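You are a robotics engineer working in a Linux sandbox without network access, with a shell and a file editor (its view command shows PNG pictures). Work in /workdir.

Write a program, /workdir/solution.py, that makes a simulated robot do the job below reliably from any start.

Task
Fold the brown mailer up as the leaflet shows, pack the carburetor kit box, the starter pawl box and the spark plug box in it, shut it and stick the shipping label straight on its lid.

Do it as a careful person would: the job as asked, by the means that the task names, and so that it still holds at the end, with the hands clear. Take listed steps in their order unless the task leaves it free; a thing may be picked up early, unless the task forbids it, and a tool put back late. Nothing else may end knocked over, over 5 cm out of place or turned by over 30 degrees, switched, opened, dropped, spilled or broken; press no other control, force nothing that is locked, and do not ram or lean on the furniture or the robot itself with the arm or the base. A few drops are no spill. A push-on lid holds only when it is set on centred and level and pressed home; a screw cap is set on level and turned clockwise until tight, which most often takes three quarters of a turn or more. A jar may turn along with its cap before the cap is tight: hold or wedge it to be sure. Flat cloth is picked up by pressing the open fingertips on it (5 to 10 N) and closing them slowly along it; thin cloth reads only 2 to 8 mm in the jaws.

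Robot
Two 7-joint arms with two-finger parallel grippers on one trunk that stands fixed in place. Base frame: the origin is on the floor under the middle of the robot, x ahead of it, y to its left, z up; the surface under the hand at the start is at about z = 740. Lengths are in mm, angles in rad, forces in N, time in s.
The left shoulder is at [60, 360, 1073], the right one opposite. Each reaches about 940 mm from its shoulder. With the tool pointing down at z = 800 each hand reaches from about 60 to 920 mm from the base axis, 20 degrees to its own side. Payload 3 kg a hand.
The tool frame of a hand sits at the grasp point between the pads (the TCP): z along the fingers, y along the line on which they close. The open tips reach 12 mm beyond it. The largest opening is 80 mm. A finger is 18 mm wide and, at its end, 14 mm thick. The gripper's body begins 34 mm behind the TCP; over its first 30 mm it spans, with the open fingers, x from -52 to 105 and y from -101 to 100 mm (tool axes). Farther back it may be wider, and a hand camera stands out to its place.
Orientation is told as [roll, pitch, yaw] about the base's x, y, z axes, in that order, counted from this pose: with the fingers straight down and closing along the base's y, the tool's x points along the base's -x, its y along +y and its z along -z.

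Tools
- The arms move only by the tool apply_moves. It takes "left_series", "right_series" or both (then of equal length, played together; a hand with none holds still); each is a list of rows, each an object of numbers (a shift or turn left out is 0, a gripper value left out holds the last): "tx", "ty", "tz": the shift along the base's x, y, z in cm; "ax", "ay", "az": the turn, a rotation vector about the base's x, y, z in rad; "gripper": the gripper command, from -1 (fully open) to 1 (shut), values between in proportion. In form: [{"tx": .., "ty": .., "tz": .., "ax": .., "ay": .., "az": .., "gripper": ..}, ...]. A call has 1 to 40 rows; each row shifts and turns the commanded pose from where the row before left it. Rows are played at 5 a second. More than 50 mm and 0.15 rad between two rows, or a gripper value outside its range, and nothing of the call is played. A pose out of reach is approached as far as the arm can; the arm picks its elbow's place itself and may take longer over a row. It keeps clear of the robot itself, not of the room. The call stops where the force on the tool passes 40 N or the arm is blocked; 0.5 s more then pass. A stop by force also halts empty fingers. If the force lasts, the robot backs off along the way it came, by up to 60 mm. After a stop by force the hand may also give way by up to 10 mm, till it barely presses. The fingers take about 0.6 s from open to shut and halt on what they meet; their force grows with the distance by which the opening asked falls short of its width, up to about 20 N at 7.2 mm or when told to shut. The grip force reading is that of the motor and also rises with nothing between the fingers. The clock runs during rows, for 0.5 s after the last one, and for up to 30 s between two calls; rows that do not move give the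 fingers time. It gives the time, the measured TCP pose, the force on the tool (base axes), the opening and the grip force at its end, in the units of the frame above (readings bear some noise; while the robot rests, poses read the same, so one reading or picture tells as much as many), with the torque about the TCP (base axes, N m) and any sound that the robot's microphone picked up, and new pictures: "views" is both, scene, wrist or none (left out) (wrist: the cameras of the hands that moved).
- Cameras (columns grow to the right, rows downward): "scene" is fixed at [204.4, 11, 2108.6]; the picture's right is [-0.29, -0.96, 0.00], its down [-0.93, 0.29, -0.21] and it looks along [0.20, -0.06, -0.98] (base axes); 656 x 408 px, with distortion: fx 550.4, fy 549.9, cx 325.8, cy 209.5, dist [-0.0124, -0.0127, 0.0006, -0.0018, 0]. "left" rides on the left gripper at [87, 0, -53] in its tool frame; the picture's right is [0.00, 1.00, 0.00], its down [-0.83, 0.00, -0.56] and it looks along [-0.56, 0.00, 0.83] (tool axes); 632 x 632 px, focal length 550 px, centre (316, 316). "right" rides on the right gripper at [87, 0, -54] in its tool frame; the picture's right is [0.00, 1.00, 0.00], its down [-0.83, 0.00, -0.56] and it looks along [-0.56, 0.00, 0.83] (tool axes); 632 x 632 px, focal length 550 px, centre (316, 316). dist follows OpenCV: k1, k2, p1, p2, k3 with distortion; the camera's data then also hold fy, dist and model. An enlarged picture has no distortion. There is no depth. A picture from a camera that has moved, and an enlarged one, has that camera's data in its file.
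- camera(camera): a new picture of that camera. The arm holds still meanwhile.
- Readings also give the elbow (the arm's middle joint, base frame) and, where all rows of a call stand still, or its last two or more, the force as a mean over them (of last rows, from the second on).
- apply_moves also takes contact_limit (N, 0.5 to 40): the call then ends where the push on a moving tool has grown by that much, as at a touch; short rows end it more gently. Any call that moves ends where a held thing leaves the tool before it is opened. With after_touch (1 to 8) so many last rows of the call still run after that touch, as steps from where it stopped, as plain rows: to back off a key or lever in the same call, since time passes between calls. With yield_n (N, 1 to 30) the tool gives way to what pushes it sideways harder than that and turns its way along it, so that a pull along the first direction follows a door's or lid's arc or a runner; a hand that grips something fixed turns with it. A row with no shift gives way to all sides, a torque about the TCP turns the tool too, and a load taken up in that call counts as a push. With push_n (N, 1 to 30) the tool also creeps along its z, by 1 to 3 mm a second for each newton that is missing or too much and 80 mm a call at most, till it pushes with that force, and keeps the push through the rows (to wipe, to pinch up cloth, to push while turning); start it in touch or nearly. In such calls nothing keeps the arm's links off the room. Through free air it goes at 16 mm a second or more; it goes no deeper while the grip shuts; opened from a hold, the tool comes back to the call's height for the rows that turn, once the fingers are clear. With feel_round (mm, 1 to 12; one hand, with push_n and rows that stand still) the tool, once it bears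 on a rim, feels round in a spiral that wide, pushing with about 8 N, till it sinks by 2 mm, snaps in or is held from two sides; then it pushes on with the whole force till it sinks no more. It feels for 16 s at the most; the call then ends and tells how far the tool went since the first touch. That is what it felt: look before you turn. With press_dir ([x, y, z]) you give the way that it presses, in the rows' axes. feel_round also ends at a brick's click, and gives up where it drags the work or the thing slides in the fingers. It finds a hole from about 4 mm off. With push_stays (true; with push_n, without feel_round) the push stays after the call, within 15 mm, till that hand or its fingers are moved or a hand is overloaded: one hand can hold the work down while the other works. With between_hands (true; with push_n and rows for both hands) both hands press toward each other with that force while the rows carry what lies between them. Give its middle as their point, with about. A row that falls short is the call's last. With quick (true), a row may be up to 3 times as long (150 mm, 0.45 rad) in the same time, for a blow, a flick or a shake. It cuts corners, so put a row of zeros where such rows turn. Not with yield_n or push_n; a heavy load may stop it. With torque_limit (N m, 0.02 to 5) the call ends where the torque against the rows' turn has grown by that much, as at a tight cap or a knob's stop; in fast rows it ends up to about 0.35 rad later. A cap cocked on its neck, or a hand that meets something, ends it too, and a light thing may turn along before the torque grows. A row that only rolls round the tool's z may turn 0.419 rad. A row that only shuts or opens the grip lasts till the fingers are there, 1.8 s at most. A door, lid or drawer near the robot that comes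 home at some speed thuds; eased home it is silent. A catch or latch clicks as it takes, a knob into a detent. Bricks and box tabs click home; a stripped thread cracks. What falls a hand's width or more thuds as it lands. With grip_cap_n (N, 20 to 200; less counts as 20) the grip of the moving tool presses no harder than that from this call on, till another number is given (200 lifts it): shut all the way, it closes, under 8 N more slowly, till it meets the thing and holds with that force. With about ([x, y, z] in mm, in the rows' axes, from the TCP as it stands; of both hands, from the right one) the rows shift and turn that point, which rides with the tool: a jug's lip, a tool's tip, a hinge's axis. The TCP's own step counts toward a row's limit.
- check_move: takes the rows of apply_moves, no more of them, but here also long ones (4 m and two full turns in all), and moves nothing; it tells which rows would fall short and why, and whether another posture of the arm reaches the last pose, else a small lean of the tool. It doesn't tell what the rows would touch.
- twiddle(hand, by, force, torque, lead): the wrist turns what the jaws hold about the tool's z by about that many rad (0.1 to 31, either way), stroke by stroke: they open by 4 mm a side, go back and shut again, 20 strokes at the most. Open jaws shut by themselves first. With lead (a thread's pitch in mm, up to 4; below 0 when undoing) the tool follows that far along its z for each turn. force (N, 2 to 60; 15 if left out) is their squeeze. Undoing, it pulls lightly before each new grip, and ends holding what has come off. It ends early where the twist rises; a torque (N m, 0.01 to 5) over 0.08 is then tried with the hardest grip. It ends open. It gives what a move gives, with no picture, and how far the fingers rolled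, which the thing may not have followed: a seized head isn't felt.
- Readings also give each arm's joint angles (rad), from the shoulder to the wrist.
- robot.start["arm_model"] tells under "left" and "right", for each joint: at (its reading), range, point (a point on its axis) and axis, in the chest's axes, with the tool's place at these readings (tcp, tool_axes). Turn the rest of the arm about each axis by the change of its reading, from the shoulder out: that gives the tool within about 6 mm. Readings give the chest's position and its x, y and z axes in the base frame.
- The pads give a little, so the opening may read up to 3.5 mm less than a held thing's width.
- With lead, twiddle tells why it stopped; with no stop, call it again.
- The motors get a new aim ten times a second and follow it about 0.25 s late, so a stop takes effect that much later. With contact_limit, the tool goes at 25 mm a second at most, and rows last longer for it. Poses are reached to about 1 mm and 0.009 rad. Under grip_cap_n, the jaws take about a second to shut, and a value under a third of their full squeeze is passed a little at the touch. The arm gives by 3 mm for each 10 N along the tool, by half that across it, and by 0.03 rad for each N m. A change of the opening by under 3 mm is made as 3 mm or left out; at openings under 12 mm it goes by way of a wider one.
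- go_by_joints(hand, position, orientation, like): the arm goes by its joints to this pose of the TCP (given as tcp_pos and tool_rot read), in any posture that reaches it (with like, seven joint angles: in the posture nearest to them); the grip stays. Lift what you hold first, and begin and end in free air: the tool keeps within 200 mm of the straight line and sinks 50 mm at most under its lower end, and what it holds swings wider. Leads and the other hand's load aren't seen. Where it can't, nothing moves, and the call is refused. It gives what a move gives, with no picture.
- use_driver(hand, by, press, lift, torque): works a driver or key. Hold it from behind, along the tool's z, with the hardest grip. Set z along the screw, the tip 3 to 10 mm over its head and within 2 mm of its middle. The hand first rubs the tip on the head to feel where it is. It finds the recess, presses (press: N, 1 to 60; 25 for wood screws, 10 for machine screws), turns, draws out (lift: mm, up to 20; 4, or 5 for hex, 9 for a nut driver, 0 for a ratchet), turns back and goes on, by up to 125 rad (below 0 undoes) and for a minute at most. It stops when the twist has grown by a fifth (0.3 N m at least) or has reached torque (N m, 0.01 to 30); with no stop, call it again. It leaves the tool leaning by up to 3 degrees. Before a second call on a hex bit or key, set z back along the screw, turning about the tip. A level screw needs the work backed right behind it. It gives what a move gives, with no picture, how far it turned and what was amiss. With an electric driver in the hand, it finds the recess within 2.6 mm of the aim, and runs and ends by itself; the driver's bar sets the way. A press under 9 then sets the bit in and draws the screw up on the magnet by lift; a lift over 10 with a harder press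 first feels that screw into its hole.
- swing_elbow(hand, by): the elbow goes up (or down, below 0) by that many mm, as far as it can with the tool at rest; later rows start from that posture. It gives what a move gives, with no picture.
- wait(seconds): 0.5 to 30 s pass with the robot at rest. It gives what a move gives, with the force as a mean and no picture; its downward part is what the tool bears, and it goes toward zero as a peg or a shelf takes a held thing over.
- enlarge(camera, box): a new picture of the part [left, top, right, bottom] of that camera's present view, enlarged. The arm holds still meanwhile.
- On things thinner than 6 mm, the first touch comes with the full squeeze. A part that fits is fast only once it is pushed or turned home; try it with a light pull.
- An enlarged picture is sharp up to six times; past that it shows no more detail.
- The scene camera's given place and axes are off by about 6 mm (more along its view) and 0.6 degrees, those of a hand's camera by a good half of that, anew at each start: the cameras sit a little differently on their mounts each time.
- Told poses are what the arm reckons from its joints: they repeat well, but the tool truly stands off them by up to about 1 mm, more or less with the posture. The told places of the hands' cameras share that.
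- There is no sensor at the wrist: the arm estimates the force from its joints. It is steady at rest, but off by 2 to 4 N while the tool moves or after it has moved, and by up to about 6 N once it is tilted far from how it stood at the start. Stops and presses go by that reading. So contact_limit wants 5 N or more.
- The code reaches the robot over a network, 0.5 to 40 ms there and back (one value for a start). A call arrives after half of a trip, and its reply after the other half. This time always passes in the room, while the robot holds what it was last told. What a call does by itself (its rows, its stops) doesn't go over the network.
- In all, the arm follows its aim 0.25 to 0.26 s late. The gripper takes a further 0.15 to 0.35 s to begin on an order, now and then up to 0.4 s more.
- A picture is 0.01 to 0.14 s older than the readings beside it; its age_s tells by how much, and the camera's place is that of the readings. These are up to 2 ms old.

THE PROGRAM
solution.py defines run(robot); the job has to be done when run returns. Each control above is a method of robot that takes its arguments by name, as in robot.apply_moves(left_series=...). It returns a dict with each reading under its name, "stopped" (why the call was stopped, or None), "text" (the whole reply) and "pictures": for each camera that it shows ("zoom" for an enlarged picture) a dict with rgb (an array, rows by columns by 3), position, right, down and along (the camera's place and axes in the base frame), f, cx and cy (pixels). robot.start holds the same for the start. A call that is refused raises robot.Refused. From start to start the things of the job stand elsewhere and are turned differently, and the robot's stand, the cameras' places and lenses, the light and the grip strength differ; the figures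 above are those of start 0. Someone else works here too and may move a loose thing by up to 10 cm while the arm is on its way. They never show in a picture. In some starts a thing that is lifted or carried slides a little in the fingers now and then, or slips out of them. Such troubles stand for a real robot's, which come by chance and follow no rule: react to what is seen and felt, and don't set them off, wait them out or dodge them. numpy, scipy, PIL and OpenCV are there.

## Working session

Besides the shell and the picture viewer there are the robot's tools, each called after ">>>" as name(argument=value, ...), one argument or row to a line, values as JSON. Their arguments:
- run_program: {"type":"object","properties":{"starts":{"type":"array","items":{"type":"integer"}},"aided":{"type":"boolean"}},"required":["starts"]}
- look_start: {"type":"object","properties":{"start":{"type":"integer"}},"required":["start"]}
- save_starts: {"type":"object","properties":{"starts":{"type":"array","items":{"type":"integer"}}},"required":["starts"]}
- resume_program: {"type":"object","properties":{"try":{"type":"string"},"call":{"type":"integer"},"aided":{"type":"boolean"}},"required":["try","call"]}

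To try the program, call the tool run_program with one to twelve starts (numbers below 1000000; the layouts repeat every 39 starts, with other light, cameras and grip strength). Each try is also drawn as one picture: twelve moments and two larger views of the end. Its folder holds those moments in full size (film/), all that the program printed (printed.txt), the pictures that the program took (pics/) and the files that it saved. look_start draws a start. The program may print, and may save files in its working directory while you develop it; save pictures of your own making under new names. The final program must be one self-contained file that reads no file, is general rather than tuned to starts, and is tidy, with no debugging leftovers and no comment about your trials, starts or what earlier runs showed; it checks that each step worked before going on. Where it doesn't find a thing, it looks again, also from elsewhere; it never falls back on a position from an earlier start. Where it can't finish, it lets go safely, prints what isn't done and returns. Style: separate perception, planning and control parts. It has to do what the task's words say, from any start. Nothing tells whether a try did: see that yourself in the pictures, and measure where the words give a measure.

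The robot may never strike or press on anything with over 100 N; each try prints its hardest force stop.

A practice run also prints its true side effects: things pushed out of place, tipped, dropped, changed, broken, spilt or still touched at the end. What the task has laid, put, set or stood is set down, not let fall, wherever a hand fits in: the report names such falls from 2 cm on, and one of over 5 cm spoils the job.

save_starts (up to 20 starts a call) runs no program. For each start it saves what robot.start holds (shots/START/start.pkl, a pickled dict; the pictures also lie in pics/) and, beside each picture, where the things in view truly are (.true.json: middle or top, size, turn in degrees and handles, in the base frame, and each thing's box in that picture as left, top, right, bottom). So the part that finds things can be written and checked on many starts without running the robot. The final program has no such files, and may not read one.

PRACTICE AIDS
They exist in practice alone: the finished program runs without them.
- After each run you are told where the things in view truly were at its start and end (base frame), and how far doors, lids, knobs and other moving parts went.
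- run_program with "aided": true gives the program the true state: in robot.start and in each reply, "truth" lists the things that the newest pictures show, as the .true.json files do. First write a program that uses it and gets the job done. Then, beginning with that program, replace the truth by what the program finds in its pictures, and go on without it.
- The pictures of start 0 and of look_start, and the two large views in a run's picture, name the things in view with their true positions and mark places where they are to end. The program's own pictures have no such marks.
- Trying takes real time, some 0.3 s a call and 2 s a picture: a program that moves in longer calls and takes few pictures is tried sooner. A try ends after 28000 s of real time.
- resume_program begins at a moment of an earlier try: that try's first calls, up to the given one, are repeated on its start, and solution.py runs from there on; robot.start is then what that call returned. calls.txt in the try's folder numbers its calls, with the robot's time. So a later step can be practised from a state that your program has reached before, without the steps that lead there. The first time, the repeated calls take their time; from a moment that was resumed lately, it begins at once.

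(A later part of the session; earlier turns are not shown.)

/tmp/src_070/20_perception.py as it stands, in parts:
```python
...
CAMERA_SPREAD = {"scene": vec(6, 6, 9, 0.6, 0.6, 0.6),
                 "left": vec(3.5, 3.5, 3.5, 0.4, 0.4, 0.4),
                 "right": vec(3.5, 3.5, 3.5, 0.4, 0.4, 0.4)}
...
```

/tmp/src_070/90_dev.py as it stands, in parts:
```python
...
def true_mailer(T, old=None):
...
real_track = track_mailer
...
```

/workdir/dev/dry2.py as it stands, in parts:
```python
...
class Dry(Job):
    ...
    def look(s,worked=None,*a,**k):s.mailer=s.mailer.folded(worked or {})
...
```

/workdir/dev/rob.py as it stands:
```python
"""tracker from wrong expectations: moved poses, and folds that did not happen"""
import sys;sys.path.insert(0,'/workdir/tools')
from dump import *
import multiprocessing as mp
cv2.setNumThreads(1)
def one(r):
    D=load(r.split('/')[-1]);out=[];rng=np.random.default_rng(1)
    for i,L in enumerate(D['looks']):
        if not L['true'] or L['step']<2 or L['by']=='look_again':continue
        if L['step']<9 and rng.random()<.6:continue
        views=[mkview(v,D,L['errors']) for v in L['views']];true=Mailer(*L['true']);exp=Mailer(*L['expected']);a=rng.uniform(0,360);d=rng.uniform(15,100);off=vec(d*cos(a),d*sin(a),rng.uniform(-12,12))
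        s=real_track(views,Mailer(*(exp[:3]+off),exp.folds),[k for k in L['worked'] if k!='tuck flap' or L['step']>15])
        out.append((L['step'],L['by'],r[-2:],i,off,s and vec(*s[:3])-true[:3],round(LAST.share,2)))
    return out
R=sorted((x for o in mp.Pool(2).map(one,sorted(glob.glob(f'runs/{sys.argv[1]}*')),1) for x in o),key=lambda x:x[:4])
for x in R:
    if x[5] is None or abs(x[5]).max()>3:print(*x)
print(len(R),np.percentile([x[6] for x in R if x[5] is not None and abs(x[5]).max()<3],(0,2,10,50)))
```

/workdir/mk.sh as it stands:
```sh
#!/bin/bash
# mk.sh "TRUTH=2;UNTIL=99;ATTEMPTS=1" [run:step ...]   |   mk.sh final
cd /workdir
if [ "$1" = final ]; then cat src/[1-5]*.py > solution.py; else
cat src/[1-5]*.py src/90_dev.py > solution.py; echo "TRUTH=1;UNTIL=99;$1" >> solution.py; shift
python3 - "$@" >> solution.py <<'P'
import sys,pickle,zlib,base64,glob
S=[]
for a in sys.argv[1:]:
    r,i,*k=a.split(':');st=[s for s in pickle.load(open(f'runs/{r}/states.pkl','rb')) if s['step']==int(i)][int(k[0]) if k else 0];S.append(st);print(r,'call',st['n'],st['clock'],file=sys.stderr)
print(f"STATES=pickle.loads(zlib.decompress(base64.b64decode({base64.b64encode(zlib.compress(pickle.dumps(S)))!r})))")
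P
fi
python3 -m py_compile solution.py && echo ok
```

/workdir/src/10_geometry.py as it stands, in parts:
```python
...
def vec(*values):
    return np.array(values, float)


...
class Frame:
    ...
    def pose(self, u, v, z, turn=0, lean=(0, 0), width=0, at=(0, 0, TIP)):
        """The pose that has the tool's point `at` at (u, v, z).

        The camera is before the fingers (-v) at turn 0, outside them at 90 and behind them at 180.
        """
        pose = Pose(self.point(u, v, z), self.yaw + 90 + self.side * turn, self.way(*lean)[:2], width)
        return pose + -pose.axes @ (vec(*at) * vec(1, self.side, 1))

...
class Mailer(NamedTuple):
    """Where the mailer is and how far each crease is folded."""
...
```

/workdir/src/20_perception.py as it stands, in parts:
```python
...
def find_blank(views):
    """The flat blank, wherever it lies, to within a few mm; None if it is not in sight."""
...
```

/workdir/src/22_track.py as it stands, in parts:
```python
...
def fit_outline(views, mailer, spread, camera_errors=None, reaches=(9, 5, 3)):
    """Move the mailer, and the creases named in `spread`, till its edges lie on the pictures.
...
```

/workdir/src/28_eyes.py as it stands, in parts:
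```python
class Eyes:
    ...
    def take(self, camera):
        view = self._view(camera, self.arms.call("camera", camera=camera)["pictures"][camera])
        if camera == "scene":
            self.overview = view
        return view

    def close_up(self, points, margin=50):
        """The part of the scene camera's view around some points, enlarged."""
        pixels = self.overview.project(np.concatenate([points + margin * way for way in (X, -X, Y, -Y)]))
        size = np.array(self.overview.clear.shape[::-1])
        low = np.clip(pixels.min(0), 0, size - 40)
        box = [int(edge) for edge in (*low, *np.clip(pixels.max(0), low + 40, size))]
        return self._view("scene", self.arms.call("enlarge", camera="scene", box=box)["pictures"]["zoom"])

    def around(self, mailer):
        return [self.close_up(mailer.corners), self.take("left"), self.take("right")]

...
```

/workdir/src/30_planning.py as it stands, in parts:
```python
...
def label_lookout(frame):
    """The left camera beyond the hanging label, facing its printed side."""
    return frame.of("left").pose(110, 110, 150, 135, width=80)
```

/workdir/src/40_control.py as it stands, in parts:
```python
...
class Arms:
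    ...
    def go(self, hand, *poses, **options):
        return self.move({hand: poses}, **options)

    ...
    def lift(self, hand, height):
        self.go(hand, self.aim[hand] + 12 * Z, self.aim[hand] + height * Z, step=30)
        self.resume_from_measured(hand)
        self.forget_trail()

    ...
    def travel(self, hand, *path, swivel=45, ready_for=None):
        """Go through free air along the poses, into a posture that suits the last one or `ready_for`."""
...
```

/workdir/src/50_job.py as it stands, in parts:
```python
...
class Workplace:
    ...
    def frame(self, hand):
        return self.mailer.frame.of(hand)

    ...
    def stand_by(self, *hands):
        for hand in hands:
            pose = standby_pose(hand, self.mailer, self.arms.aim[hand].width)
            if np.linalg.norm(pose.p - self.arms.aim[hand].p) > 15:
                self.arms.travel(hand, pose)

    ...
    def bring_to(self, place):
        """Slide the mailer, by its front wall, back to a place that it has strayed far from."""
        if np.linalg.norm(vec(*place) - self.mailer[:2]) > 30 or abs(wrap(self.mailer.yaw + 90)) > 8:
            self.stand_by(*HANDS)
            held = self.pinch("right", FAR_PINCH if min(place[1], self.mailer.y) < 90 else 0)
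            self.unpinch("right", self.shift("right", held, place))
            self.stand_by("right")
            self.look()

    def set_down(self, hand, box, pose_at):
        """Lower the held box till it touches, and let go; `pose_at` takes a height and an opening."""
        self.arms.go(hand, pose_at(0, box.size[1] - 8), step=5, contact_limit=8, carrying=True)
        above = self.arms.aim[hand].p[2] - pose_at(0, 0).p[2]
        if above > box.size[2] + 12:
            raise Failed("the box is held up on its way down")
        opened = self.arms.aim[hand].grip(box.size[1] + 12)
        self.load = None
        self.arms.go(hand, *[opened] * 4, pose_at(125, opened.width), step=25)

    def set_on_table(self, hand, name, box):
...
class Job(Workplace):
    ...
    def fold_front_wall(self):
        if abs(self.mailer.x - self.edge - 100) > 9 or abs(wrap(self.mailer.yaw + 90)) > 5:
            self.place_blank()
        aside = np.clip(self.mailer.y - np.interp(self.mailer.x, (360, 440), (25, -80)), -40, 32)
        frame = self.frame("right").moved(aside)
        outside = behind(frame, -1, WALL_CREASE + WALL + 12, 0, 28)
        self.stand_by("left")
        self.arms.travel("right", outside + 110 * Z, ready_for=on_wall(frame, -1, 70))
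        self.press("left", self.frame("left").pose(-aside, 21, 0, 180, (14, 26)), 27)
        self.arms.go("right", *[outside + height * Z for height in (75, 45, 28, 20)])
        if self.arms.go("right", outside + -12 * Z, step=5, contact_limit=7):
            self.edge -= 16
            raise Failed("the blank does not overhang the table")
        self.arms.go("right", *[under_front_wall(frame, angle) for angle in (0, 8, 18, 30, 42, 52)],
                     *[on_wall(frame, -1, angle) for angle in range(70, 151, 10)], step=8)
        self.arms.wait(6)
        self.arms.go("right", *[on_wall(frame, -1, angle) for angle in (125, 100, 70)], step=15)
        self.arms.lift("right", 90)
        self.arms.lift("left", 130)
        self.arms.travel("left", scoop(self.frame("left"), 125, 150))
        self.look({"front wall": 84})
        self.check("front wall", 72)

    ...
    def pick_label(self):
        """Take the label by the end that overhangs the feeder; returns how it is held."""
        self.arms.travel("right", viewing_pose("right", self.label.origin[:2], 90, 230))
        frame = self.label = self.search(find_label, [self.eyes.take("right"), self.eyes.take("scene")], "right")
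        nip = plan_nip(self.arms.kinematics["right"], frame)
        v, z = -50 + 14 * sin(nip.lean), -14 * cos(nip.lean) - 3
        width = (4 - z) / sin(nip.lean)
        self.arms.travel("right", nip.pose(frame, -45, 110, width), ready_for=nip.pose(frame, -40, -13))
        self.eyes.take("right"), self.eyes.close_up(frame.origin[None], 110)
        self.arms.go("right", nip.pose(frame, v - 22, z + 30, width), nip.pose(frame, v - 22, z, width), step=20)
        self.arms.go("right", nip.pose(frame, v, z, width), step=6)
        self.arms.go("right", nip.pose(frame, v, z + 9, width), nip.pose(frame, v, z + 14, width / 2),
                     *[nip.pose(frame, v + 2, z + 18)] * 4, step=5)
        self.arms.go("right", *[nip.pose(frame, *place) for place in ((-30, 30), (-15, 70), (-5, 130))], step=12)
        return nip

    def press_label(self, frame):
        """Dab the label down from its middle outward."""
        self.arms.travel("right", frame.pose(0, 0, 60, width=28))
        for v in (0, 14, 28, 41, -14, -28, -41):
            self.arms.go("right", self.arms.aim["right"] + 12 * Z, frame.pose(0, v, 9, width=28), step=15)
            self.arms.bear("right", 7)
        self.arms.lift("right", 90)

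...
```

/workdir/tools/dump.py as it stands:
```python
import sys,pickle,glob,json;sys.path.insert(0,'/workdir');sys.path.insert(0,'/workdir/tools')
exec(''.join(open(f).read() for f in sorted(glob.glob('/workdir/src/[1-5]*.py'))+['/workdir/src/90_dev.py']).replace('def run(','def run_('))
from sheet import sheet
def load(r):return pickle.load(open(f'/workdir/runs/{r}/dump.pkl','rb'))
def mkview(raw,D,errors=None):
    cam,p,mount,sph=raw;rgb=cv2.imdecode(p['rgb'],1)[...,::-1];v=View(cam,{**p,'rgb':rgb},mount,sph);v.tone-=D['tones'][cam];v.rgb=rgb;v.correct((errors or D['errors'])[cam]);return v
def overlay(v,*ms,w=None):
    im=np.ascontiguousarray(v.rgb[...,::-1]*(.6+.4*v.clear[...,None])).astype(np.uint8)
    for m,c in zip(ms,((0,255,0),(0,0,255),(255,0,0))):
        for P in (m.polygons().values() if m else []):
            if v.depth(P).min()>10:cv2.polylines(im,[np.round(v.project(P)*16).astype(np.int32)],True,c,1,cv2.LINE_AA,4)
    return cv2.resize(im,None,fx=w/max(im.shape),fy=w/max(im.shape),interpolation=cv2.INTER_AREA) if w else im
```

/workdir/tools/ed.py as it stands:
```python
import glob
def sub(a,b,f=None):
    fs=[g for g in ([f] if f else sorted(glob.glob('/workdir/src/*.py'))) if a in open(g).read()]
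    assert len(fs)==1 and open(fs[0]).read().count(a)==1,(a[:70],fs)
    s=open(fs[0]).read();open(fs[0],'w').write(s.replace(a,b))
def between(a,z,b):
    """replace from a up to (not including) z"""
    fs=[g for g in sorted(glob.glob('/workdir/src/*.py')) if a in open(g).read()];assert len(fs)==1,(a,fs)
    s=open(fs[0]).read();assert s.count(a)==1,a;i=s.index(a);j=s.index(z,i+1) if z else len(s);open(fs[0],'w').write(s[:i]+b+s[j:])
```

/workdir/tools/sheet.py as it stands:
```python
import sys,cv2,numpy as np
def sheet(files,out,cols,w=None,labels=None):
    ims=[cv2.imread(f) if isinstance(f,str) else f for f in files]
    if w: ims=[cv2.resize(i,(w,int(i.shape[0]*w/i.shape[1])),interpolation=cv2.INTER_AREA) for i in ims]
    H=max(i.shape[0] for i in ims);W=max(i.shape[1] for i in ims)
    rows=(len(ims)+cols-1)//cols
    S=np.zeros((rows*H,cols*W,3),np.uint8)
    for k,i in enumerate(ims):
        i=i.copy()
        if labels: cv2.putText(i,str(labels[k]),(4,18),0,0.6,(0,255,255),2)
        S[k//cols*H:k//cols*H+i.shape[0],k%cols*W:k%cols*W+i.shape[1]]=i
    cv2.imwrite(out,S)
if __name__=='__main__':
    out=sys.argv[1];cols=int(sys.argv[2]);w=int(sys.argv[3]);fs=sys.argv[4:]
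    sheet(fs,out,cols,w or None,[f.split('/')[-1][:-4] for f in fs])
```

```bash
cd /workdir; sed -i 's/round(LAST.share,2)/round(sys.modules["dump"].LAST.share,2)/' dev/rob.py; time OMP_NUM_THREADS=1 python3 dev/rob.py 070
```

```text
9 look t2 25 [ 31.  -66.2   6.9] [ 0.1 -3.5  0. ] 0.67
16 confirm 20 38 [-31.7 -35.1   5.4] [ 5.6 -0.4  1.9] 0.71
16 look 14 41 [-29.3 -42.5   8.8] [-22.2  15.1  10. ] 0.47
16 look 20 39 [-29.3 -42.5   8.8] [-13.4  -7.4   4.7] 0.71
147 [0.6 0.7 0.8 0.9]
real	1m14.741s
user	2m19.239s
sys	0m0.466s
```

```bash
cd /workdir; cat > /tmp/a.py <<'E'
import sys;sys.path.insert(0,'/workdir/tools')
from dump import *
for r in sorted(glob.glob('runs/070*')):
    D=load(r.split('/')[-1]);st=pickle.load(open(r+'/states.pkl','rb'))[0];Z0={c:np.zeros(6) for c in CAMERA_SPREAD}
    views=[mkview(v,D,Z0) for n,v in D['shots'] if n<=st['n']];b=find_blank(views[:3]);E=dict(Z0);t=time.time()
    f=fit_outline(views,b,{},E,(25,12,6,3,3));T=true_mailer(st['T']);miss=[];old=[]
    for L in D['looks']:
        if L['true'] and L['by']=='look' and L['step'] in(2,5,6,7,8,11,12,13,14,15):
            for e,o in((E,miss),(D['errors'],old)):
                tr=Mailer(*L['true']);o.append(vec(*real_track([mkview(v,D,e) for v in L['views']],tr,[])[:3])-tr[:3])
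    print(r[-2:],len(views),round(f.share,2),vec(*f.mailer[:3])-T[:3],[abs(E[c]-D['errors'][c]).max().round(1) for c in E],'rms new',np.sqrt(np.mean(np.square(miss),0)).round(2).tolist(),'old',np.sqrt(np.mean(np.square(old),0)).round(2).tolist(),flush=True)
E
OMP_NUM_THREADS=1 python3 /tmp/a.py
```

```text
14 12 0.97 [-0.7  0.2  0. ] [np.float64(1.3), np.float64(0.8), np.float64(0.5)] rms new [1.05, 0.94, 0.17] old [1.04, 0.86, 0.18]
19 12 0.87 [-1.2  0.5 -0.2] [np.float64(1.9), np.float64(1.8), np.float64(0.5)] rms new [0.48, 0.66, 0.17] old [0.15, 1.22, 0.28]
t2 12 0.97 [-0.1 -0.   0.3] [np.float64(2.0), np.float64(1.3), np.float64(0.8)] rms new [0.82, 0.51, 0.25] old [0.75, 0.7, 0.27]
20 12 0.98 [-0.6 -0.9  0.1] [np.float64(0.7), np.float64(0.6), np.float64(0.6)] rms new [0.81, 0.87, 0.21] old [0.9, 0.89, 0.23]
23 12 0.98 [ 0.6  0.2 -0.1] [np.float64(0.6), np.float64(1.4), np.float64(0.9)] rms new [0.16, 0.7, 0.18] old [0.22, 0.81, 0.22]
24 12 0.97 [ 0.9 -0.1  0.3] [np.float64(1.3), np.float64(0.4), np.float64(0.6)] rms new [0.77, 0.42, 0.17] old [0.72, 0.4, 0.19]
25 12 0.95 [ 0.5 -0.2  0. ] [np.float64(1.7), np.float64(0.9), np.float64(0.5)] rms new [1.03, 0.54, 0.29] old [0.96, 0.45, 0.21]
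27 12 0.97 [ 0.2  0.  -0.2] [np.float64(2.0), np.float64(1.4), np.float64(1.0)] rms new [0.97, 0.74, 0.13] old [0.85, 0.54, 0.14]
32 12 0.96 [ 0.4  0.1 -0.2] [np.float64(1.6), np.float64(1.9), np.float64(0.5)] rms new [0.49, 0.18, 0.27] old [0.57, 0.88, 0.27]
34 12 0.88 [1.5 0.7 0.2] [np.float64(0.5), np.float64(4.1), np.float64(0.8)] rms new [1.79, 0.52, 0.09] old [1.25, 0.34, 0.22]
35 12 0.97 [-0.6  0.8  0.2] [np.float64(1.2), np.float64(0.7), np.float64(1.1)] rms new nan old nan
t7 12 0.91 [-0.4  1.  -0.2] [np.float64(1.3), np.float64(2.1), np.float64(1.1)] rms new [0.73, 0.7, 0.21] old [1.09, 0.54, 0.14]
numpy/_core/fromnumeric.py:3860: RuntimeWarning: Mean of empty slice.
  return _methods._mean(a, axis=axis, dtype=dtype,
numpy/_core/_methods.py:144: RuntimeWarning: invalid value encountered in scalar divide
  ret = ret.dtype.type(ret / rcount)
```

```bash
cd /workdir; ls runs | tail -40 | tr '\n' ' '; grep -l "stick the label" runs/*/log.txt; cat tools/logs.sh; cat tools/tr.py; cat /tmp/lab.py | head -30
```

```text
064_start22 064_start28 064_start33 064_start35 064_start4 064_start7 065_start14 065_start19 065_start2 065_start24 065_start25 065_start27 065_start35 066_start14 066_start19 066_start2 066_start24 066_start25 066_start27 066_start35 067_start2 068_start19 069_start14 069_start19 069_start2 069_start24 069_start27 069_start35 070_start14 070_start19 070_start2 070_start20 070_start23 070_start24 070_start25 070_start27 070_start32 070_start34 070_start35 070_start7 #!/bin/bash
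# logs.sh run from_step
for r in /workdir/runs/$1_start*; do echo "== ${r##*/}"; awk -v s=${2:-0} '/ --- /{if($4>=s)p=1} p' $r/log.txt | tail -n ${3:-99} | sed 's/(the readings are.*//;s/approached as far as the arm can//' | cut -c1-190; done
import sys,pickle,numpy as np
np.set_printoptions(precision=1,suppress=True,linewidth=250)
r,a,b=sys.argv[1],int(sys.argv[2]),int(sys.argv[3]);D=pickle.load(open(f'/workdir/runs/{r}/dump.pkl','rb'))
def short(n): return n.replace('left ','L').replace('right ','R').replace(' wall','').replace('wall ','').replace('front ear','fe').replace('back ear','be').replace('lid wing','wg').replace(' flap','')
for t in D['trace']:
    if a<=t['n']<=b:
        s=f"#{t['n']} {t.get('clock',0):.0f} {t['call'][:8]} {(t['at'] or [''])[0]}"
        for h in (t['hands'] if len(sys.argv)<5 else ('left','right')):
            if h+'_tcp_pos' in t:s+=f" |{h[0]} {np.array(t[h+'_tcp_pos'])} F{np.array(t[h+'_wrist_force']).round(0)} w{t[h+'_grip_width']}"
        T=t['truth']
        if T:s+=' '+' '.join(f"{short(k)}={v['now']:.0f}" for k,v in T.items() if abs(v.get('now',0))>2)
        print(s,*t['notes'])
import sys
ns=[int(x) for x in sys.argv[1].split(',')];sys.argv=['x','0']
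exec(open('/workdir/dev/dry2.py').read().split("if __name__")[0])
for n in ns:
    r=Fake(n);j=Dry(r);ck=r.check;r.check=lambda *a:None
    r.step=0;j.survey();j.places=plan_work_places(j.edge,j.feeder,j.mailer.y)
    j.mailer=Mailer.flat(*j.places.packing,-90).folded({k:90 for k in CREASES});j.boxes={}
    j.stand_by(*HANDS);low=[999]
    def c(P,q,m,free):
        if free and 'stick_label' in r.at and 'pick_label' not in r.at and 'right' in m and r.s['right_grip_width']<3:
            p,R=P['right'];low[0]=min(low[0],(p+R[:,2]*100)[2],p[2]-80)
        ck(P,q,m,free)
    r.check=c;r.step=18;r.worst={};j.stick_label()
    print(n,round(low[0]),{k[0][3:]+' '+k[1]:round(v) for k,v in r.worst.items()})
```

```bash
cd /workdir; grep -l -i "label" runs/*/printed.txt runs/*/log.txt 2>/dev/null | tail; for d in runs/04* runs/05*; do echo -n "$d:$(ls $d/pics 2>/dev/null | wc -l) "; done; python3 -c "
import json;T=json.load(open('shots/0/'+[f for f in __import__('os').listdir('shots/0') if f.endswith('true.json')][0]));
for t in (T if isinstance(T,list) else T['things']):
    if 'label' in t['name'] : print(t)" ; ls shots/0
```

```text
runs/004_start4/printed.txt
runs/040_start24:0 runs/041_start24:0 runs/042_start24:0 runs/043_start24:0 runs/044_start24:0 runs/045_start24:0 runs/046_start24:0 runs/047_start24:0 runs/048_start24:0 runs/049_start24:0 runs/050_start24:0 runs/051_start24:0 runs/052_start13:0 runs/052_start2:0 runs/052_start20:0 runs/053_start13:0 runs/053_start14:0 runs/053_start17:0 runs/053_start27:0 runs/053_start32:0 runs/053_start33:0 runs/053_start4:0 runs/054_start24:0 runs/055_start24:0 runs/056_start24:0 runs/057_start24:0 runs/058_start24:0 runs/059_start24:0 pics
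start.pklTraceback (most recent call last):
  File "<string>", line 2, in <module>
    import json;T=json.load(open('shots/0/'+[f for f in __import__('os').listdir('shots/0') if f.endswith('true.json')][0]));
                                            ~~~~~~~~~~~~~~~~~~~~~~~~~~~~~~~~~~~~~~~~~~~~~~~~~~~~~~~~~~~~~~~~~~~~~~~~~~~^^^
IndexError: list index out of range
```

```bash
cd /workdir; python3 -c "
import json,glob
T=json.load(open(glob.glob('shots/0/pics/*scene*.true.json')[0]));
for t in (T if isinstance(T,list) else list(T.values())[0]):
    if 'mailer' not in t['name'] or t['name']=='brown mailer': print(t)"; for d in runs/0[2-5]*; do grep -l -i -E "nip|lay|label" $d/*.txt 2>/dev/null; done | head -20; ls runs/051_start24 runs/058_start24
```

```text
runs/051_start24:
calls.txt
film.png
first.pkl
last.pkl
printed.txt
solution.py

runs/058_start24:
calls.txt
film.png
first.pkl
last.pkl
printed.txt
solution.pyTraceback (most recent call last):
  File "<string>", line 4, in <module>
    for t in (T if isinstance(T,list) else list(T.values())[0]):
              ^^^^^^^^^^^^^^^^^^^^^^^^^^^^^^^^^^^^^^^^^^^^^^^^
TypeError: 'float' object is not iterable
```

```bash
cd /workdir; python3 - <<'E'
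import sys;sys.path.insert(0,'tools')
from ed import *
between('''        self.look()
        self.arms.travel("left", label_lookout(frame))''','''        self.stand_by("left")
        self.press_label(frame)''','''        self.look()
        self.arms.travel("left", label_lookout(frame))
        self.eyes.around(self.mailer)
        self.arms.go("right", *[nip.pose(frame, *place) for place in ((-4, 75), (-14, 50))], step=8)
        self.eyes.around(self.mailer)
        self.arms.go("right", nip.pose(frame, -32, 14), step=8)
        self.eyes.around(self.mailer)
        self.arms.go("right", *[nip.pose(frame, -32, 14, 16)] * 4, nip.pose(frame, -64, 16, 16),
                     nip.pose(frame, -94, 40, 16), step=7)
        self.arms.lift("right", 90)
        self.eyes.around(self.mailer)
''')
sub('''        return nip

''','''        self.eyes.take("right"), self.eyes.close_up(frame.origin[None], 150)
        return nip

''')
E
./mk.sh "TRUTH=0;ATTEMPTS=3"; OMP_NUM_THREADS=1 python3 dev/dry2.py 2 | tail -5; df -h /workdir | tail -1
```

```text
ok
2 660s 336 calls [397.5 -13.  397.5 -13.  437.5 -13.  437.5 -40. ] 
0.T | l j2neg -13@2
2.fold_front_wall:365 | r cam/hand 15@2
3.press:106<hold_base:376 | r j7 5@2
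/dev/vda        252G  3.0G   79G   4% /
```

>>> run_program(
  starts=[2,7,14,19,20,23,24,25,27,32,34,35],
  aided=true,
)

```text
start 2: the program ran to its end; ended at 834 s after 566 calls; force stops 0; side effects: none; picture: runs/071_start2/film.png
truly, at the start (base frame, mm): brown mailer middle [526.0, -13.0, 741.0], turned -68.0 degrees; carburetor kit box middle [377.0, 276.0, 748.0], turned -76.0 degrees; brown mailer inside top [530.0, -12.0, 743.0], turned -68.0 degrees; starter pawl box middle [704.0, 293.0, 748.0], turned -164.0 degrees; spark plug box middle [547.0, 339.0, 751.0], turned -137.0 degrees; shipping label middle [689.0, -279.0, 815.0], turned -122.0 degrees; brown mailer right wall top middle [590.0, -167.0, 741.0], turned to 0.0 degrees (shut 90.0, open 0.0); brown mailer right outer wall middle [576.0, -134.0, 741.0], turned to 0.0 degrees (shut 90.0, open 0.0); brown mailer right inner wall middle [603.0, -200.0, 741.0], turned to 0.0 degrees (shut 90.0, open 0.0); brown mailer right back ear middle [659.0, -91.0, 741.0], turned to 0.0 degrees (shut 90.0, open 0.0); label feeder middle [717.0, -296.0, 777.0], turned -122.0 degrees; brown mailer back wall middle [613.0, 23.0, 741.0], turned to -0.0 degrees (shut 90.0, open 0.0); brown mailer right lid wing middle [742.0, -44.0, 741.0], turned to 0.0 degrees (shut 90.0, open 0.0); brown mailer left inner wall middle [449.0, 174.0, 741.0], turned to 0.0 degrees (shut 90.0, open 0.0); brown mailer front wall middle [440.0, -49.0, 741.0], turned to 0.0 degrees (shut 90.0, open 0.0); brown mailer left wall top middle [463.0, 141.0, 741.0], turned to 0.0 degrees (shut 90.0, open 0.0)
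truly, at the end (base frame, mm): brown mailer middle [384.0, -25.0, 741.0], turned -105.0 degrees; shipping label middle [358.0, 3.0, 811.0], turned -152.0 degrees; brown mailer left wall top middle [409.0, 67.0, 807.0], turned to 80.7 degrees (shut 90.0, open 0.0); brown mailer right wall top middle [358.0, -116.0, 807.0], turned to 88.1 degrees (shut 90.0, open 0.0); brown mailer left outer wall middle [410.0, 70.0, 774.0], turned to 89.6 degrees (shut 90.0, open 0.0); brown mailer left inner wall middle [408.0, 64.0, 776.0], turned to 98.6 degrees (shut 90.0, open 0.0); brown mailer left lid wing middle [407.0, 60.0, 780.0], turned to 89.1 degrees (shut 90.0, open 0.0); brown mailer right outer wall middle [357.0, -119.0, 774.0], turned to 89.6 degrees (shut 90.0, open 0.0); brown mailer left front ear middle [376.0, 76.0, 773.0], turned to 89.6 degrees (shut 90.0, open 0.0); brown mailer right lid wing middle [361.0, -109.0, 780.0], turned to 89.1 degrees (shut 90.0, open 0.0); brown mailer right inner wall middle [359.0, -113.0, 775.0], turned to 91.3 degrees (shut 90.0, open 0.0); brown mailer back wall middle [442.0, -41.0, 774.0], turned to 91.0 degrees (shut 90.0, open 0.0); label feeder middle [717.0, -296.0, 777.0], turned -122.0 degrees; brown mailer lid middle [384.0, -25.0, 804.0], turned to 91.2 degrees (shut 90.0, open 0.0); brown mailer tuck flap middle [327.0, -9.0, 773.0], turned to 88.4 degrees (shut 90.0, open 0.0); brown mailer front wall middle [324.0, -8.0, 774.0], turned to 89.3 degrees (shut 90.0, open 0.0)
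truly, parts that move: brown mailer right wall top turns from 90 (shut) to 0 (open) degrees: 0 at the start, -0.1 to 98 on the way, 88.1 at the end; brown mailer right outer wall turns from 90 (shut) to 0 (open) degrees: 0 at the start, 0 to 90.4 on the way, 89.6 at the end; brown mailer right inner wall turns from 90 (shut) to 0 (open) degrees: 0 at the start, 0 to 109.5 on the way, 91.3 at the end; brown mailer right back ear turns from 90 (shut) to 0 (open) degrees: 0 at the start, -1.1 to 148.3 on the way, 89.6 at the end; brown mailer back wall turns from 90 (shut) to 0 (open) degrees: -0 at the start, -0 to 140.7 on the way, 91 at the end; brown mailer right lid wing turns from 90 (shut) to 0 (open) degrees: 0 at the start, 0 to 150.1 on the way, 89.1 at the end; brown mailer left inner wall turns from 90 (shut) to 0 (open) degrees: 0 at the start, -0.1 to 110.7 on the way, 98.6 at the end; brown mailer front wall turns from 90 (shut) to 0 (open) degrees: 0 at the start, 0 to 144.3 on the way, 89.3 at the end
Trying to slide the blank to the table's edge: stopped (left hand): the held thing left the tool; the commanded pose is now the measured one
undone [] 834s

start 7: the program ran to its end; ended at 1028 s after 708 calls; force stops 0; side effects: none; picture: runs/071_start7/film.png
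truly, at the start (base frame, mm): brown mailer middle [558.0, 72.0, 741.0], turned -112.0 degrees; carburetor kit box middle [698.0, 345.0, 748.0], turned 102.0 degrees; brown mailer inside top [561.0, 70.0, 743.0], turned -112.0 degrees; starter pawl box middle [808.0, 236.0, 748.0], turned -64.0 degrees; spark plug box middle [476.0, 302.0, 751.0], turned -22.0 degrees; shipping label middle [675.0, -340.0, 815.0], turned -69.0 degrees; brown mailer right lid wing middle [690.0, -101.0, 741.0], turned to 0.0 degrees (shut 90.0, open 0.0); brown mailer right back ear middle [598.0, -76.0, 741.0], turned to 0.0 degrees (shut 90.0, open 0.0); brown mailer lid middle [731.0, 2.0, 741.0], turned to -0.0 degrees (shut 90.0, open 0.0); brown mailer back wall middle [645.0, 37.0, 741.0], turned to -0.0 degrees (shut 90.0, open 0.0); brown mailer tuck flap middle [813.0, -31.0, 741.0], turned to -0.0 degrees (shut 90.0, open 0.0); label feeder middle [706.0, -328.0, 777.0], turned -69.0 degrees; brown mailer right outer wall middle [509.0, -50.0, 741.0], turned to 0.0 degrees (shut 90.0, open 0.0); brown mailer left inner wall middle [633.0, 259.0, 741.0], turned to 0.0 degrees (shut 90.0, open 0.0); brown mailer right wall top middle [495.0, -83.0, 741.0], turned to 0.0 degrees (shut 90.0, open 0.0); brown mailer left front ear middle [517.0, 220.0, 741.0], turned to -0.0 degrees (shut 90.0, open 0.0)
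truly, at the end (base frame, mm): brown mailer middle [272.0, 159.0, 95.0], turned -49.0 degrees; brown mailer inside top [269.0, 156.0, 95.0], turned -49.0 degrees; shipping label middle [466.0, -8.0, 740.0], turned -136.0 degrees; label feeder middle [706.0, -328.0, 777.0], turned -69.0 degrees
truly, parts that move: brown mailer right lid wing turns from 90 (shut) to 0 (open) degrees: 0 at the start, 0 to 151 on the way, 89.1 at the end; brown mailer right back ear turns from 90 (shut) to 0 (open) degrees: 0 at the start, -0.9 to 149.1 on the way, 89.6 at the end; brown mailer lid turns from 90 (shut) to 0 (open) degrees: -0 at the start, -47.4 to 91.1 on the way, 91.1 at the end; brown mailer back wall turns from 90 (shut) to 0 (open) degrees: -0 at the start, -0 to 140.4 on the way, 91.1 at the end; brown mailer tuck flap turns from 90 (shut) to 0 (open) degrees: -0 at the start, -1.4 to 111.6 on the way, 88.5 at the end; brown mailer right outer wall turns from 90 (shut) to 0 (open) degrees: 0 at the start, 0 to 90.4 on the way, 89.6 at the end; brown mailer left inner wall turns from 90 (shut) to 0 (open) degrees: 0 at the start, 0 to 110 on the way, 98.7 at the end; brown mailer right wall top turns from 90 (shut) to 0 (open) degrees: 0 at the start, -0.1 to 98.9 on the way, 84.7 at the end
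Trying to slide the blank to the table's edge: stopped (left hand): the held thing left the tool; the commanded pose is now the measured one
Trying to slide the blank to the table's edge: the fingers have lost their hold
Trying to stick the label on the lid: the mailer is not where it was expected
Trying to stick the label on the lid: the mailer is nowhere to be seen
Trying to stick the label on the lid: the mailer is nowhere to be seen
undone ['stick the label on the lid'] 1028s

start 14: the program ran to its end; ended at 858 s after 564 calls; force stops 0; side effects: none; picture: runs/071_start14/film.png
truly, at the start (base frame, mm): brown mailer middle [474.0, -78.0, 741.0], turned -84.0 degrees; carburetor kit box middle [547.0, 418.0, 748.0], turned 133.0 degrees; brown mailer inside top [478.0, -78.0, 743.0], turned -84.0 degrees; starter pawl box middle [354.0, 226.0, 748.0], turned -28.0 degrees; spark plug box middle [547.0, 274.0, 751.0], turned -97.0 degrees; shipping label middle [474.0, -442.0, 815.0], turned -66.0 degrees; brown mailer right back ear middle [579.0, -190.0, 741.0], turned to 0.0 degrees (shut 90.0, open 0.0); brown mailer right lid wing middle [672.0, -169.0, 741.0], turned to 0.0 degrees (shut 90.0, open 0.0); brown mailer back wall middle [568.0, -68.0, 741.0], turned to -0.0 degrees (shut 90.0, open 0.0); brown mailer lid middle [660.0, -59.0, 741.0], turned to -0.0 degrees (shut 90.0, open 0.0); brown mailer right outer wall middle [488.0, -208.0, 741.0], turned to 0.0 degrees (shut 90.0, open 0.0); brown mailer right wall top middle [491.0, -244.0, 741.0], turned to 0.0 degrees (shut 90.0, open 0.0); brown mailer right inner wall middle [495.0, -279.0, 741.0], turned to 0.0 degrees (shut 90.0, open 0.0); brown mailer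 left inner wall middle [454.0, 123.0, 741.0], turned to 0.0 degrees (shut 90.0, open 0.0); brown mailer tuck flap middle [748.0, -50.0, 741.0], turned to -0.0 degrees (shut 90.0, open 0.0); brown mailer left wall top middle [457.0, 88.0, 741.0], turned to 0.0 degrees (shut 90.0, open 0.0)
truly, at the end (base frame, mm): brown mailer middle [438.0, -41.0, 741.0], turned -90.0 degrees; shipping label middle [419.0, -369.0, 918.0], turned -99.0 degrees; brown mailer left wall top middle [439.0, 54.0, 807.0], turned to 82.1 degrees (shut 90.0, open 0.0); brown mailer left outer wall middle [439.0, 58.0, 774.0], turned to 89.6 degrees (shut 90.0, open 0.0); label feeder middle [504.0, -429.0, 777.0], turned -66.0 degrees; brown mailer left lid wing middle [439.0, 47.0, 780.0], turned to 89.1 degrees (shut 90.0, open 0.0); brown mailer left inner wall middle [439.0, 51.0, 775.0], turned to 97.2 degrees (shut 90.0, open 0.0); brown mailer left front ear middle [405.0, 55.0, 773.0], turned to 89.5 degrees (shut 90.0, open 0.0); brown mailer right wall top middle [438.0, -136.0, 807.0], turned to 87.9 degrees (shut 90.0, open 0.0); brown mailer lid middle [439.0, -41.0, 805.0], turned to 90.7 degrees (shut 90.0, open 0.0); brown mailer back wall middle [499.0, -41.0, 774.0], turned to 91.1 degrees (shut 90.0, open 0.0); brown mailer right outer wall middle [438.0, -139.0, 774.0], turned to 89.6 degrees (shut 90.0, open 0.0); brown mailer right lid wing middle [438.0, -128.0, 780.0], turned to 89.1 degrees (shut 90.0, open 0.0); brown mailer right inner wall middle [438.0, -132.0, 775.0], turned to 91.5 degrees (shut 90.0, open 0.0); brown mailer right front ear middle [404.0, -136.0, 773.0], turned to 89.5 degrees (shut 90.0, open 0.0); brown mailer tuck flap middle [380.0,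 -40.0, 774.0], turned to 88.9 degrees (shut 90.0, open 0.0)
truly, parts that move: brown mailer right back ear turns from 90 (shut) to 0 (open) degrees: 0 at the start, -12.6 to 148 on the way, 89.6 at the end; brown mailer right lid wing turns from 90 (shut) to 0 (open) degrees: 0 at the start, 0 to 147.3 on the way, 89.1 at the end; brown mailer back wall turns from 90 (shut) to 0 (open) degrees: -0 at the start, -0 to 140.9 on the way, 91.1 at the end; brown mailer lid turns from 90 (shut) to 0 (open) degrees: -0 at the start, -51.5 to 90.7 on the way, 90.7 at the end; brown mailer right outer wall turns from 90 (shut) to 0 (open) degrees: 0 at the start, 0 to 90.4 on the way, 89.6 at the end; brown mailer right wall top turns from 90 (shut) to 0 (open) degrees: 0 at the start, -0.1 to 98.7 on the way, 87.9 at the end; brown mailer right inner wall turns from 90 (shut) to 0 (open) degrees: 0 at the start, 0 to 109.8 on the way, 91.5 at the end; brown mailer left inner wall turns from 90 (shut) to 0 (open) degrees: 0 at the start, 0 to 110.2 on the way, 97.2 at the end
Trying to stick the label on the lid: a pose is out of reach
Backing off: a pose is out of reach
Backing off: a pose is out of reach
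Trying to stick the label on the lid: a pose is out of reach
Backing off: a pose is out of reach
Trying to stick the label on the lid: a pose is out of reach
Backing off: a pose is out of reach
undone ['stick the label on the lid'] 858s

start 19: the program ran to its end; ended at 954 s after 632 calls; force stops 1, the hardest at 40 N; side effects: po label on the floor; picture: runs/071_start19/film.png
truly, at the start (base frame, mm): brown mailer middle [637.0, 59.0, 741.0], turned -178.0 degrees; carburetor kit box middle [640.0, 311.0, 748.0], turned 56.0 degrees; brown mailer inside top [637.0, 55.0, 743.0], turned -178.0 degrees; starter pawl box middle [740.0, 338.0, 748.0], turned -146.0 degrees; spark plug box middle [531.0, 309.0, 751.0], turned -118.0 degrees; shipping label middle [668.0, -390.0, 815.0], turned -90.0 degrees; brown mailer right lid wing middle [532.0, -132.0, 741.0], turned to 0.0 degrees (shut 90.0, open 0.0); brown mailer lid middle [644.0, -127.0, 741.0], turned to -0.0 degrees (shut 90.0, open 0.0); brown mailer tuck flap middle [647.0, -216.0, 741.0], turned to -0.0 degrees (shut 90.0, open 0.0); brown mailer right back ear middle [518.0, -38.0, 741.0], turned to 0.0 degrees (shut 90.0, open 0.0); brown mailer back wall middle [640.0, -35.0, 741.0], turned to -0.0 degrees (shut 90.0, open 0.0); brown mailer left lid wing middle [755.0, -124.0, 741.0], turned to 0.0 degrees (shut 90.0, open 0.0); brown mailer right front ear middle [511.0, 148.0, 741.0], turned to -0.0 degrees (shut 90.0, open 0.0); label feeder middle [701.0, -390.0, 777.0], turned -90.0 degrees; brown mailer left back ear middle [763.0, -29.0, 741.0], turned to 0.0 degrees (shut 90.0, open 0.0); brown mailer right outer wall middle [506.0, 55.0, 741.0], turned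 to 0.0 degrees (shut 90.0, open 0.0)
truly, at the end (base frame, mm): brown mailer middle [349.0, 54.0, 72.0], turned -53.0 degrees; shipping label middle [365.0, -144.0, 1.0], turned -105.0 degrees; label feeder middle [701.0, -390.0, 777.0], turned -90.0 degrees
truly, parts that move: brown mailer right lid wing turns from 90 (shut) to 0 (open) degrees: 0 at the start, 0 to 149.4 on the way, 89.1 at the end; brown mailer lid turns from 90 (shut) to 0 (open) degrees: -0 at the start, -47.2 to 90.5 on the way, 90.5 at the end; brown mailer tuck flap turns from 90 (shut) to 0 (open) degrees: -0 at the start, -3.5 to 112.3 on the way, 89.1 at the end; brown mailer right back ear turns from 90 (shut) to 0 (open) degrees: 0 at the start, -10.8 to 149.5 on the way, 89.6 at the end; brown mailer back wall turns from 90 (shut) to 0 (open) degrees: -0 at the start, -0 to 140.1 on the way, 91.1 at the end; brown mailer left lid wing turns from 90 (shut) to 0 (open) degrees: 0 at the start, 0 to 146.8 on the way, 89.1 at the end; brown mailer right front ear turns from 90 (shut) to 0 (open) degrees: -0 at the start, -19.6 to 151.3 on the way, 89.5 at the end; brown mailer left back ear turns from 90 (shut) to 0 (open) degrees: 0 at the start, -10.8 to 150.7 on the way, 89.6 at the end
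Trying to slide the blank to the table's edge: stopped in row 14 (right hand): the force on the tool passed its limit at 40 N (the readings are from after the stop); the commanded pose is now the measured one
Trying to stick the label on the lid: the mailer is not where it was expected
Trying to stick the label on the lid: the mailer is nowhere to be seen
Trying to stick the label on the lid: the mailer is nowhere to be seen
undone ['stick the label on the lid'] 954s

start 20: the program ran to its end; ended at 985 s after 649 calls; force stops 1, the hardest at 40 N; side effects: none; picture: runs/071_start20/film.png
truly, at the start (base frame, mm): brown mailer middle [434.0, 145.0, 741.0], turned -105.0 degrees; carburetor kit box middle [737.0, 305.0, 748.0], turned -99.0 degrees; brown mailer inside top [437.0, 144.0, 743.0], turned -105.0 degrees; starter pawl box middle [616.0, 315.0, 748.0], turned -134.0 degrees; spark plug box middle [675.0, 422.0, 751.0], turned 109.0 degrees; shipping label middle [601.0, -200.0, 815.0], turned -107.0 degrees; brown mailer right back ear middle [491.0, 2.0, 741.0], turned to 0.0 degrees (shut 90.0, open 0.0); brown mailer right inner wall middle [380.0, -50.0, 741.0], turned to 0.0 degrees (shut 90.0, open 0.0); brown mailer right wall top middle [389.0, -16.0, 741.0], turned to 0.0 degrees (shut 90.0, open 0.0); brown mailer right lid wing middle [585.0, -12.0, 741.0], turned to 0.0 degrees (shut 90.0, open 0.0); brown mailer right outer wall middle [399.0, 19.0, 741.0], turned to 0.0 degrees (shut 90.0, open 0.0); label feeder middle [632.0, -210.0, 777.0], turned -107.0 degrees; brown mailer back wall middle [524.0, 120.0, 741.0], turned to -0.0 degrees (shut 90.0, open 0.0); brown mailer right front ear middle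 [312.0, 51.0, 741.0], turned to -0.0 degrees (shut 90.0, open 0.0); brown mailer lid middle [613.0, 96.0, 741.0], turned to -0.0 degrees (shut 90.0, open 0.0); brown mailer left inner wall middle [487.0, 340.0, 741.0], turned to 0.0 degrees (shut 90.0, open 0.0)
truly, at the end (base frame, mm): brown mailer middle [377.0, 76.0, 741.0], turned -109.0 degrees; shipping label middle [376.0, 54.0, 808.0], turned -109.0 degrees; brown mailer right wall top middle [346.0, -14.0, 807.0], turned to 84.6 degrees (shut 90.0, open 0.0); brown mailer left wall top middle [409.0, 166.0, 807.0], turned to 79.1 degrees (shut 90.0, open 0.0); brown mailer right outer wall middle [345.0, -17.0, 774.0], turned to 89.6 degrees (shut 90.0, open 0.0); brown mailer right lid wing middle [348.0, -7.0, 782.0], turned to 89.0 degrees (shut 90.0, open 0.0); brown mailer right inner wall middle [347.0, -10.0, 775.0], turned to 94.7 degrees (shut 90.0, open 0.0); brown mailer left outer wall middle [410.0, 169.0, 774.0], turned to 89.7 degrees (shut 90.0, open 0.0); label feeder middle [632.0, -210.0, 777.0], turned -107.0 degrees; brown mailer left lid wing middle [406.0, 158.0, 782.0], turned to 89.1 degrees (shut 90.0, open 0.0); brown mailer left inner wall middle [408.0, 162.0, 776.0], turned to 100.1 degrees (shut 90.0, open 0.0); brown mailer left front ear middle [376.0, 177.0, 773.0], turned to 89.6 degrees (shut 90.0, open 0.0); brown mailer back wall middle [435.0, 56.0, 774.0], turned to 91.1 degrees (shut 90.0, open 0.0); brown mailer lid middle [378.0, 76.0, 806.0], turned to 89.1 degrees (shut 90.0, open 0.0); brown mailer tuck flap middle [322.0, 95.0, 777.0], turned to 90.5 degrees (shut 90.0, open 0.0); brown mailer front wall middle [319.0, 96.0, 774.0], turned to 89.3 degrees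 (shut 90.0, open 0.0)
truly, parts that move: brown mailer right back ear turns from 90 (shut) to 0 (open) degrees: 0 at the start, -0.9 to 148.2 on the way, 89.6 at the end; brown mailer right inner wall turns from 90 (shut) to 0 (open) degrees: 0 at the start, 0 to 108.2 on the way, 94.7 at the end; brown mailer right wall top turns from 90 (shut) to 0 (open) degrees: 0 at the start, -0.1 to 98.6 on the way, 84.6 at the end; brown mailer right lid wing turns from 90 (shut) to 0 (open) degrees: 0 at the start, 0 to 148.1 on the way, 89 at the end; brown mailer right outer wall turns from 90 (shut) to 0 (open) degrees: 0 at the start, 0 to 90.4 on the way, 89.6 at the end; brown mailer back wall turns from 90 (shut) to 0 (open) degrees: -0 at the start, -0 to 142.1 on the way, 91.1 at the end; brown mailer right front ear turns from 90 (shut) to 0 (open) degrees: -0 at the start, -18 to 151.2 on the way, 89.5 at the end; brown mailer lid turns from 90 (shut) to 0 (open) degrees: -0 at the start, -50 to 89.8 on the way, 89.1 at the end
Trying to shut the lid: the lid stays open
Trying to shut the lid: stopped in row 13 (left hand): the force on the tool passed its limit at 40 N (the readings are from after the stop); the commanded pose is now the measured one
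undone [] 985s

start 23: the program ran to its end; ended at 743 s after 490 calls; force stops 1, the hardest at 40 N; side effects: none; picture: runs/071_start23/film.png
truly, at the start (base frame, mm): brown mailer middle [491.0, 164.0, 741.0], turned -129.0 degrees; carburetor kit box middle [652.0, 446.0, 748.0], turned 95.0 degrees; brown mailer inside top [494.0, 162.0, 743.0], turned -129.0 degrees; starter pawl box middle [757.0, 246.0, 748.0], turned 75.0 degrees; spark plug box middle [489.0, 458.0, 751.0], turned -135.0 degrees; shipping label middle [683.0, -301.0, 815.0], turned -75.0 degrees; brown mailer right lid wing middle [567.0, -40.0, 741.0], turned to 0.0 degrees (shut 90.0, open 0.0); brown mailer lid middle [636.0, 47.0, 741.0], turned to -0.0 degrees (shut 90.0, open 0.0); brown mailer right back ear middle [486.0, 11.0, 741.0], turned to 0.0 degrees (shut 90.0, open 0.0); brown mailer back wall middle [564.0, 105.0, 741.0], turned to -0.0 degrees (shut 90.0, open 0.0); brown mailer front wall middle [418.0, 223.0, 741.0], turned to 0.0 degrees (shut 90.0, open 0.0); brown mailer left front ear middle [496.0, 318.0, 741.0], turned to -0.0 degrees (shut 90.0, open 0.0); brown mailer tuck flap middle [705.0, -9.0, 741.0], turned to -0.0 degrees (shut 90.0, open 0.0); brown mailer left outer wall middle [573.0, 266.0, 741.0], turned to 0.0 degrees (shut 90.0, open 0.0); brown mailer left lid wing middle [706.0, 133.0, 741.0], turned to 0.0 degrees (shut 90.0, open 0.0); brown mailer right outer wall middle [409.0, 62.0, 741.0], turned to 0.0 degrees (shut 90.0, open 0.0)
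truly, at the end (base frame, mm): brown mailer middle [419.0, -42.0, 741.0], turned -91.0 degrees; carburetor kit box middle [422.0, 9.0, 751.0], turned 179.0 degrees; brown mailer inside top [423.0, -42.0, 743.0], turned -91.0 degrees; starter pawl box middle [449.0, 485.0, 748.0], turned -173.0 degrees; spark plug box middle [491.0, 458.0, 751.0], turned -136.0 degrees; shipping label middle [683.0, -301.0, 815.0], turned -75.0 degrees; brown mailer right lid wing middle [508.0, -155.0, 860.0], turned to 1.2 degrees (shut 90.0, open 0.0); brown mailer left lid wing middle [512.0, 68.0, 860.0], turned to 0.0 degrees (shut 90.0, open 0.0); brown mailer left wall top middle [420.0, 53.0, 807.0], turned to 81.1 degrees (shut 90.0, open 0.0); brown mailer right wall top middle [418.0, -137.0, 807.0], turned to 85.9 degrees (shut 90.0, open 0.0); brown mailer right back ear middle [452.0, -138.0, 773.0], turned to 89.5 degrees (shut 90.0, open 0.0); brown mailer left back ear middle [455.0, 53.0, 773.0], turned to 89.5 degrees (shut 90.0, open 0.0); brown mailer left outer wall middle [421.0, 56.0, 774.0], turned to 89.6 degrees (shut 90.0, open 0.0); brown mailer right outer wall middle [418.0, -141.0, 774.0], turned to 89.6 degrees (shut 90.0, open 0.0); brown mailer left inner wall middle [420.0, 49.0, 776.0], turned to 98.2 degrees (shut 90.0, open 0.0); brown mailer right inner wall middle [418.0, -134.0, 775.0], turned to 93.4 degrees (shut 90.0, open 0.0)
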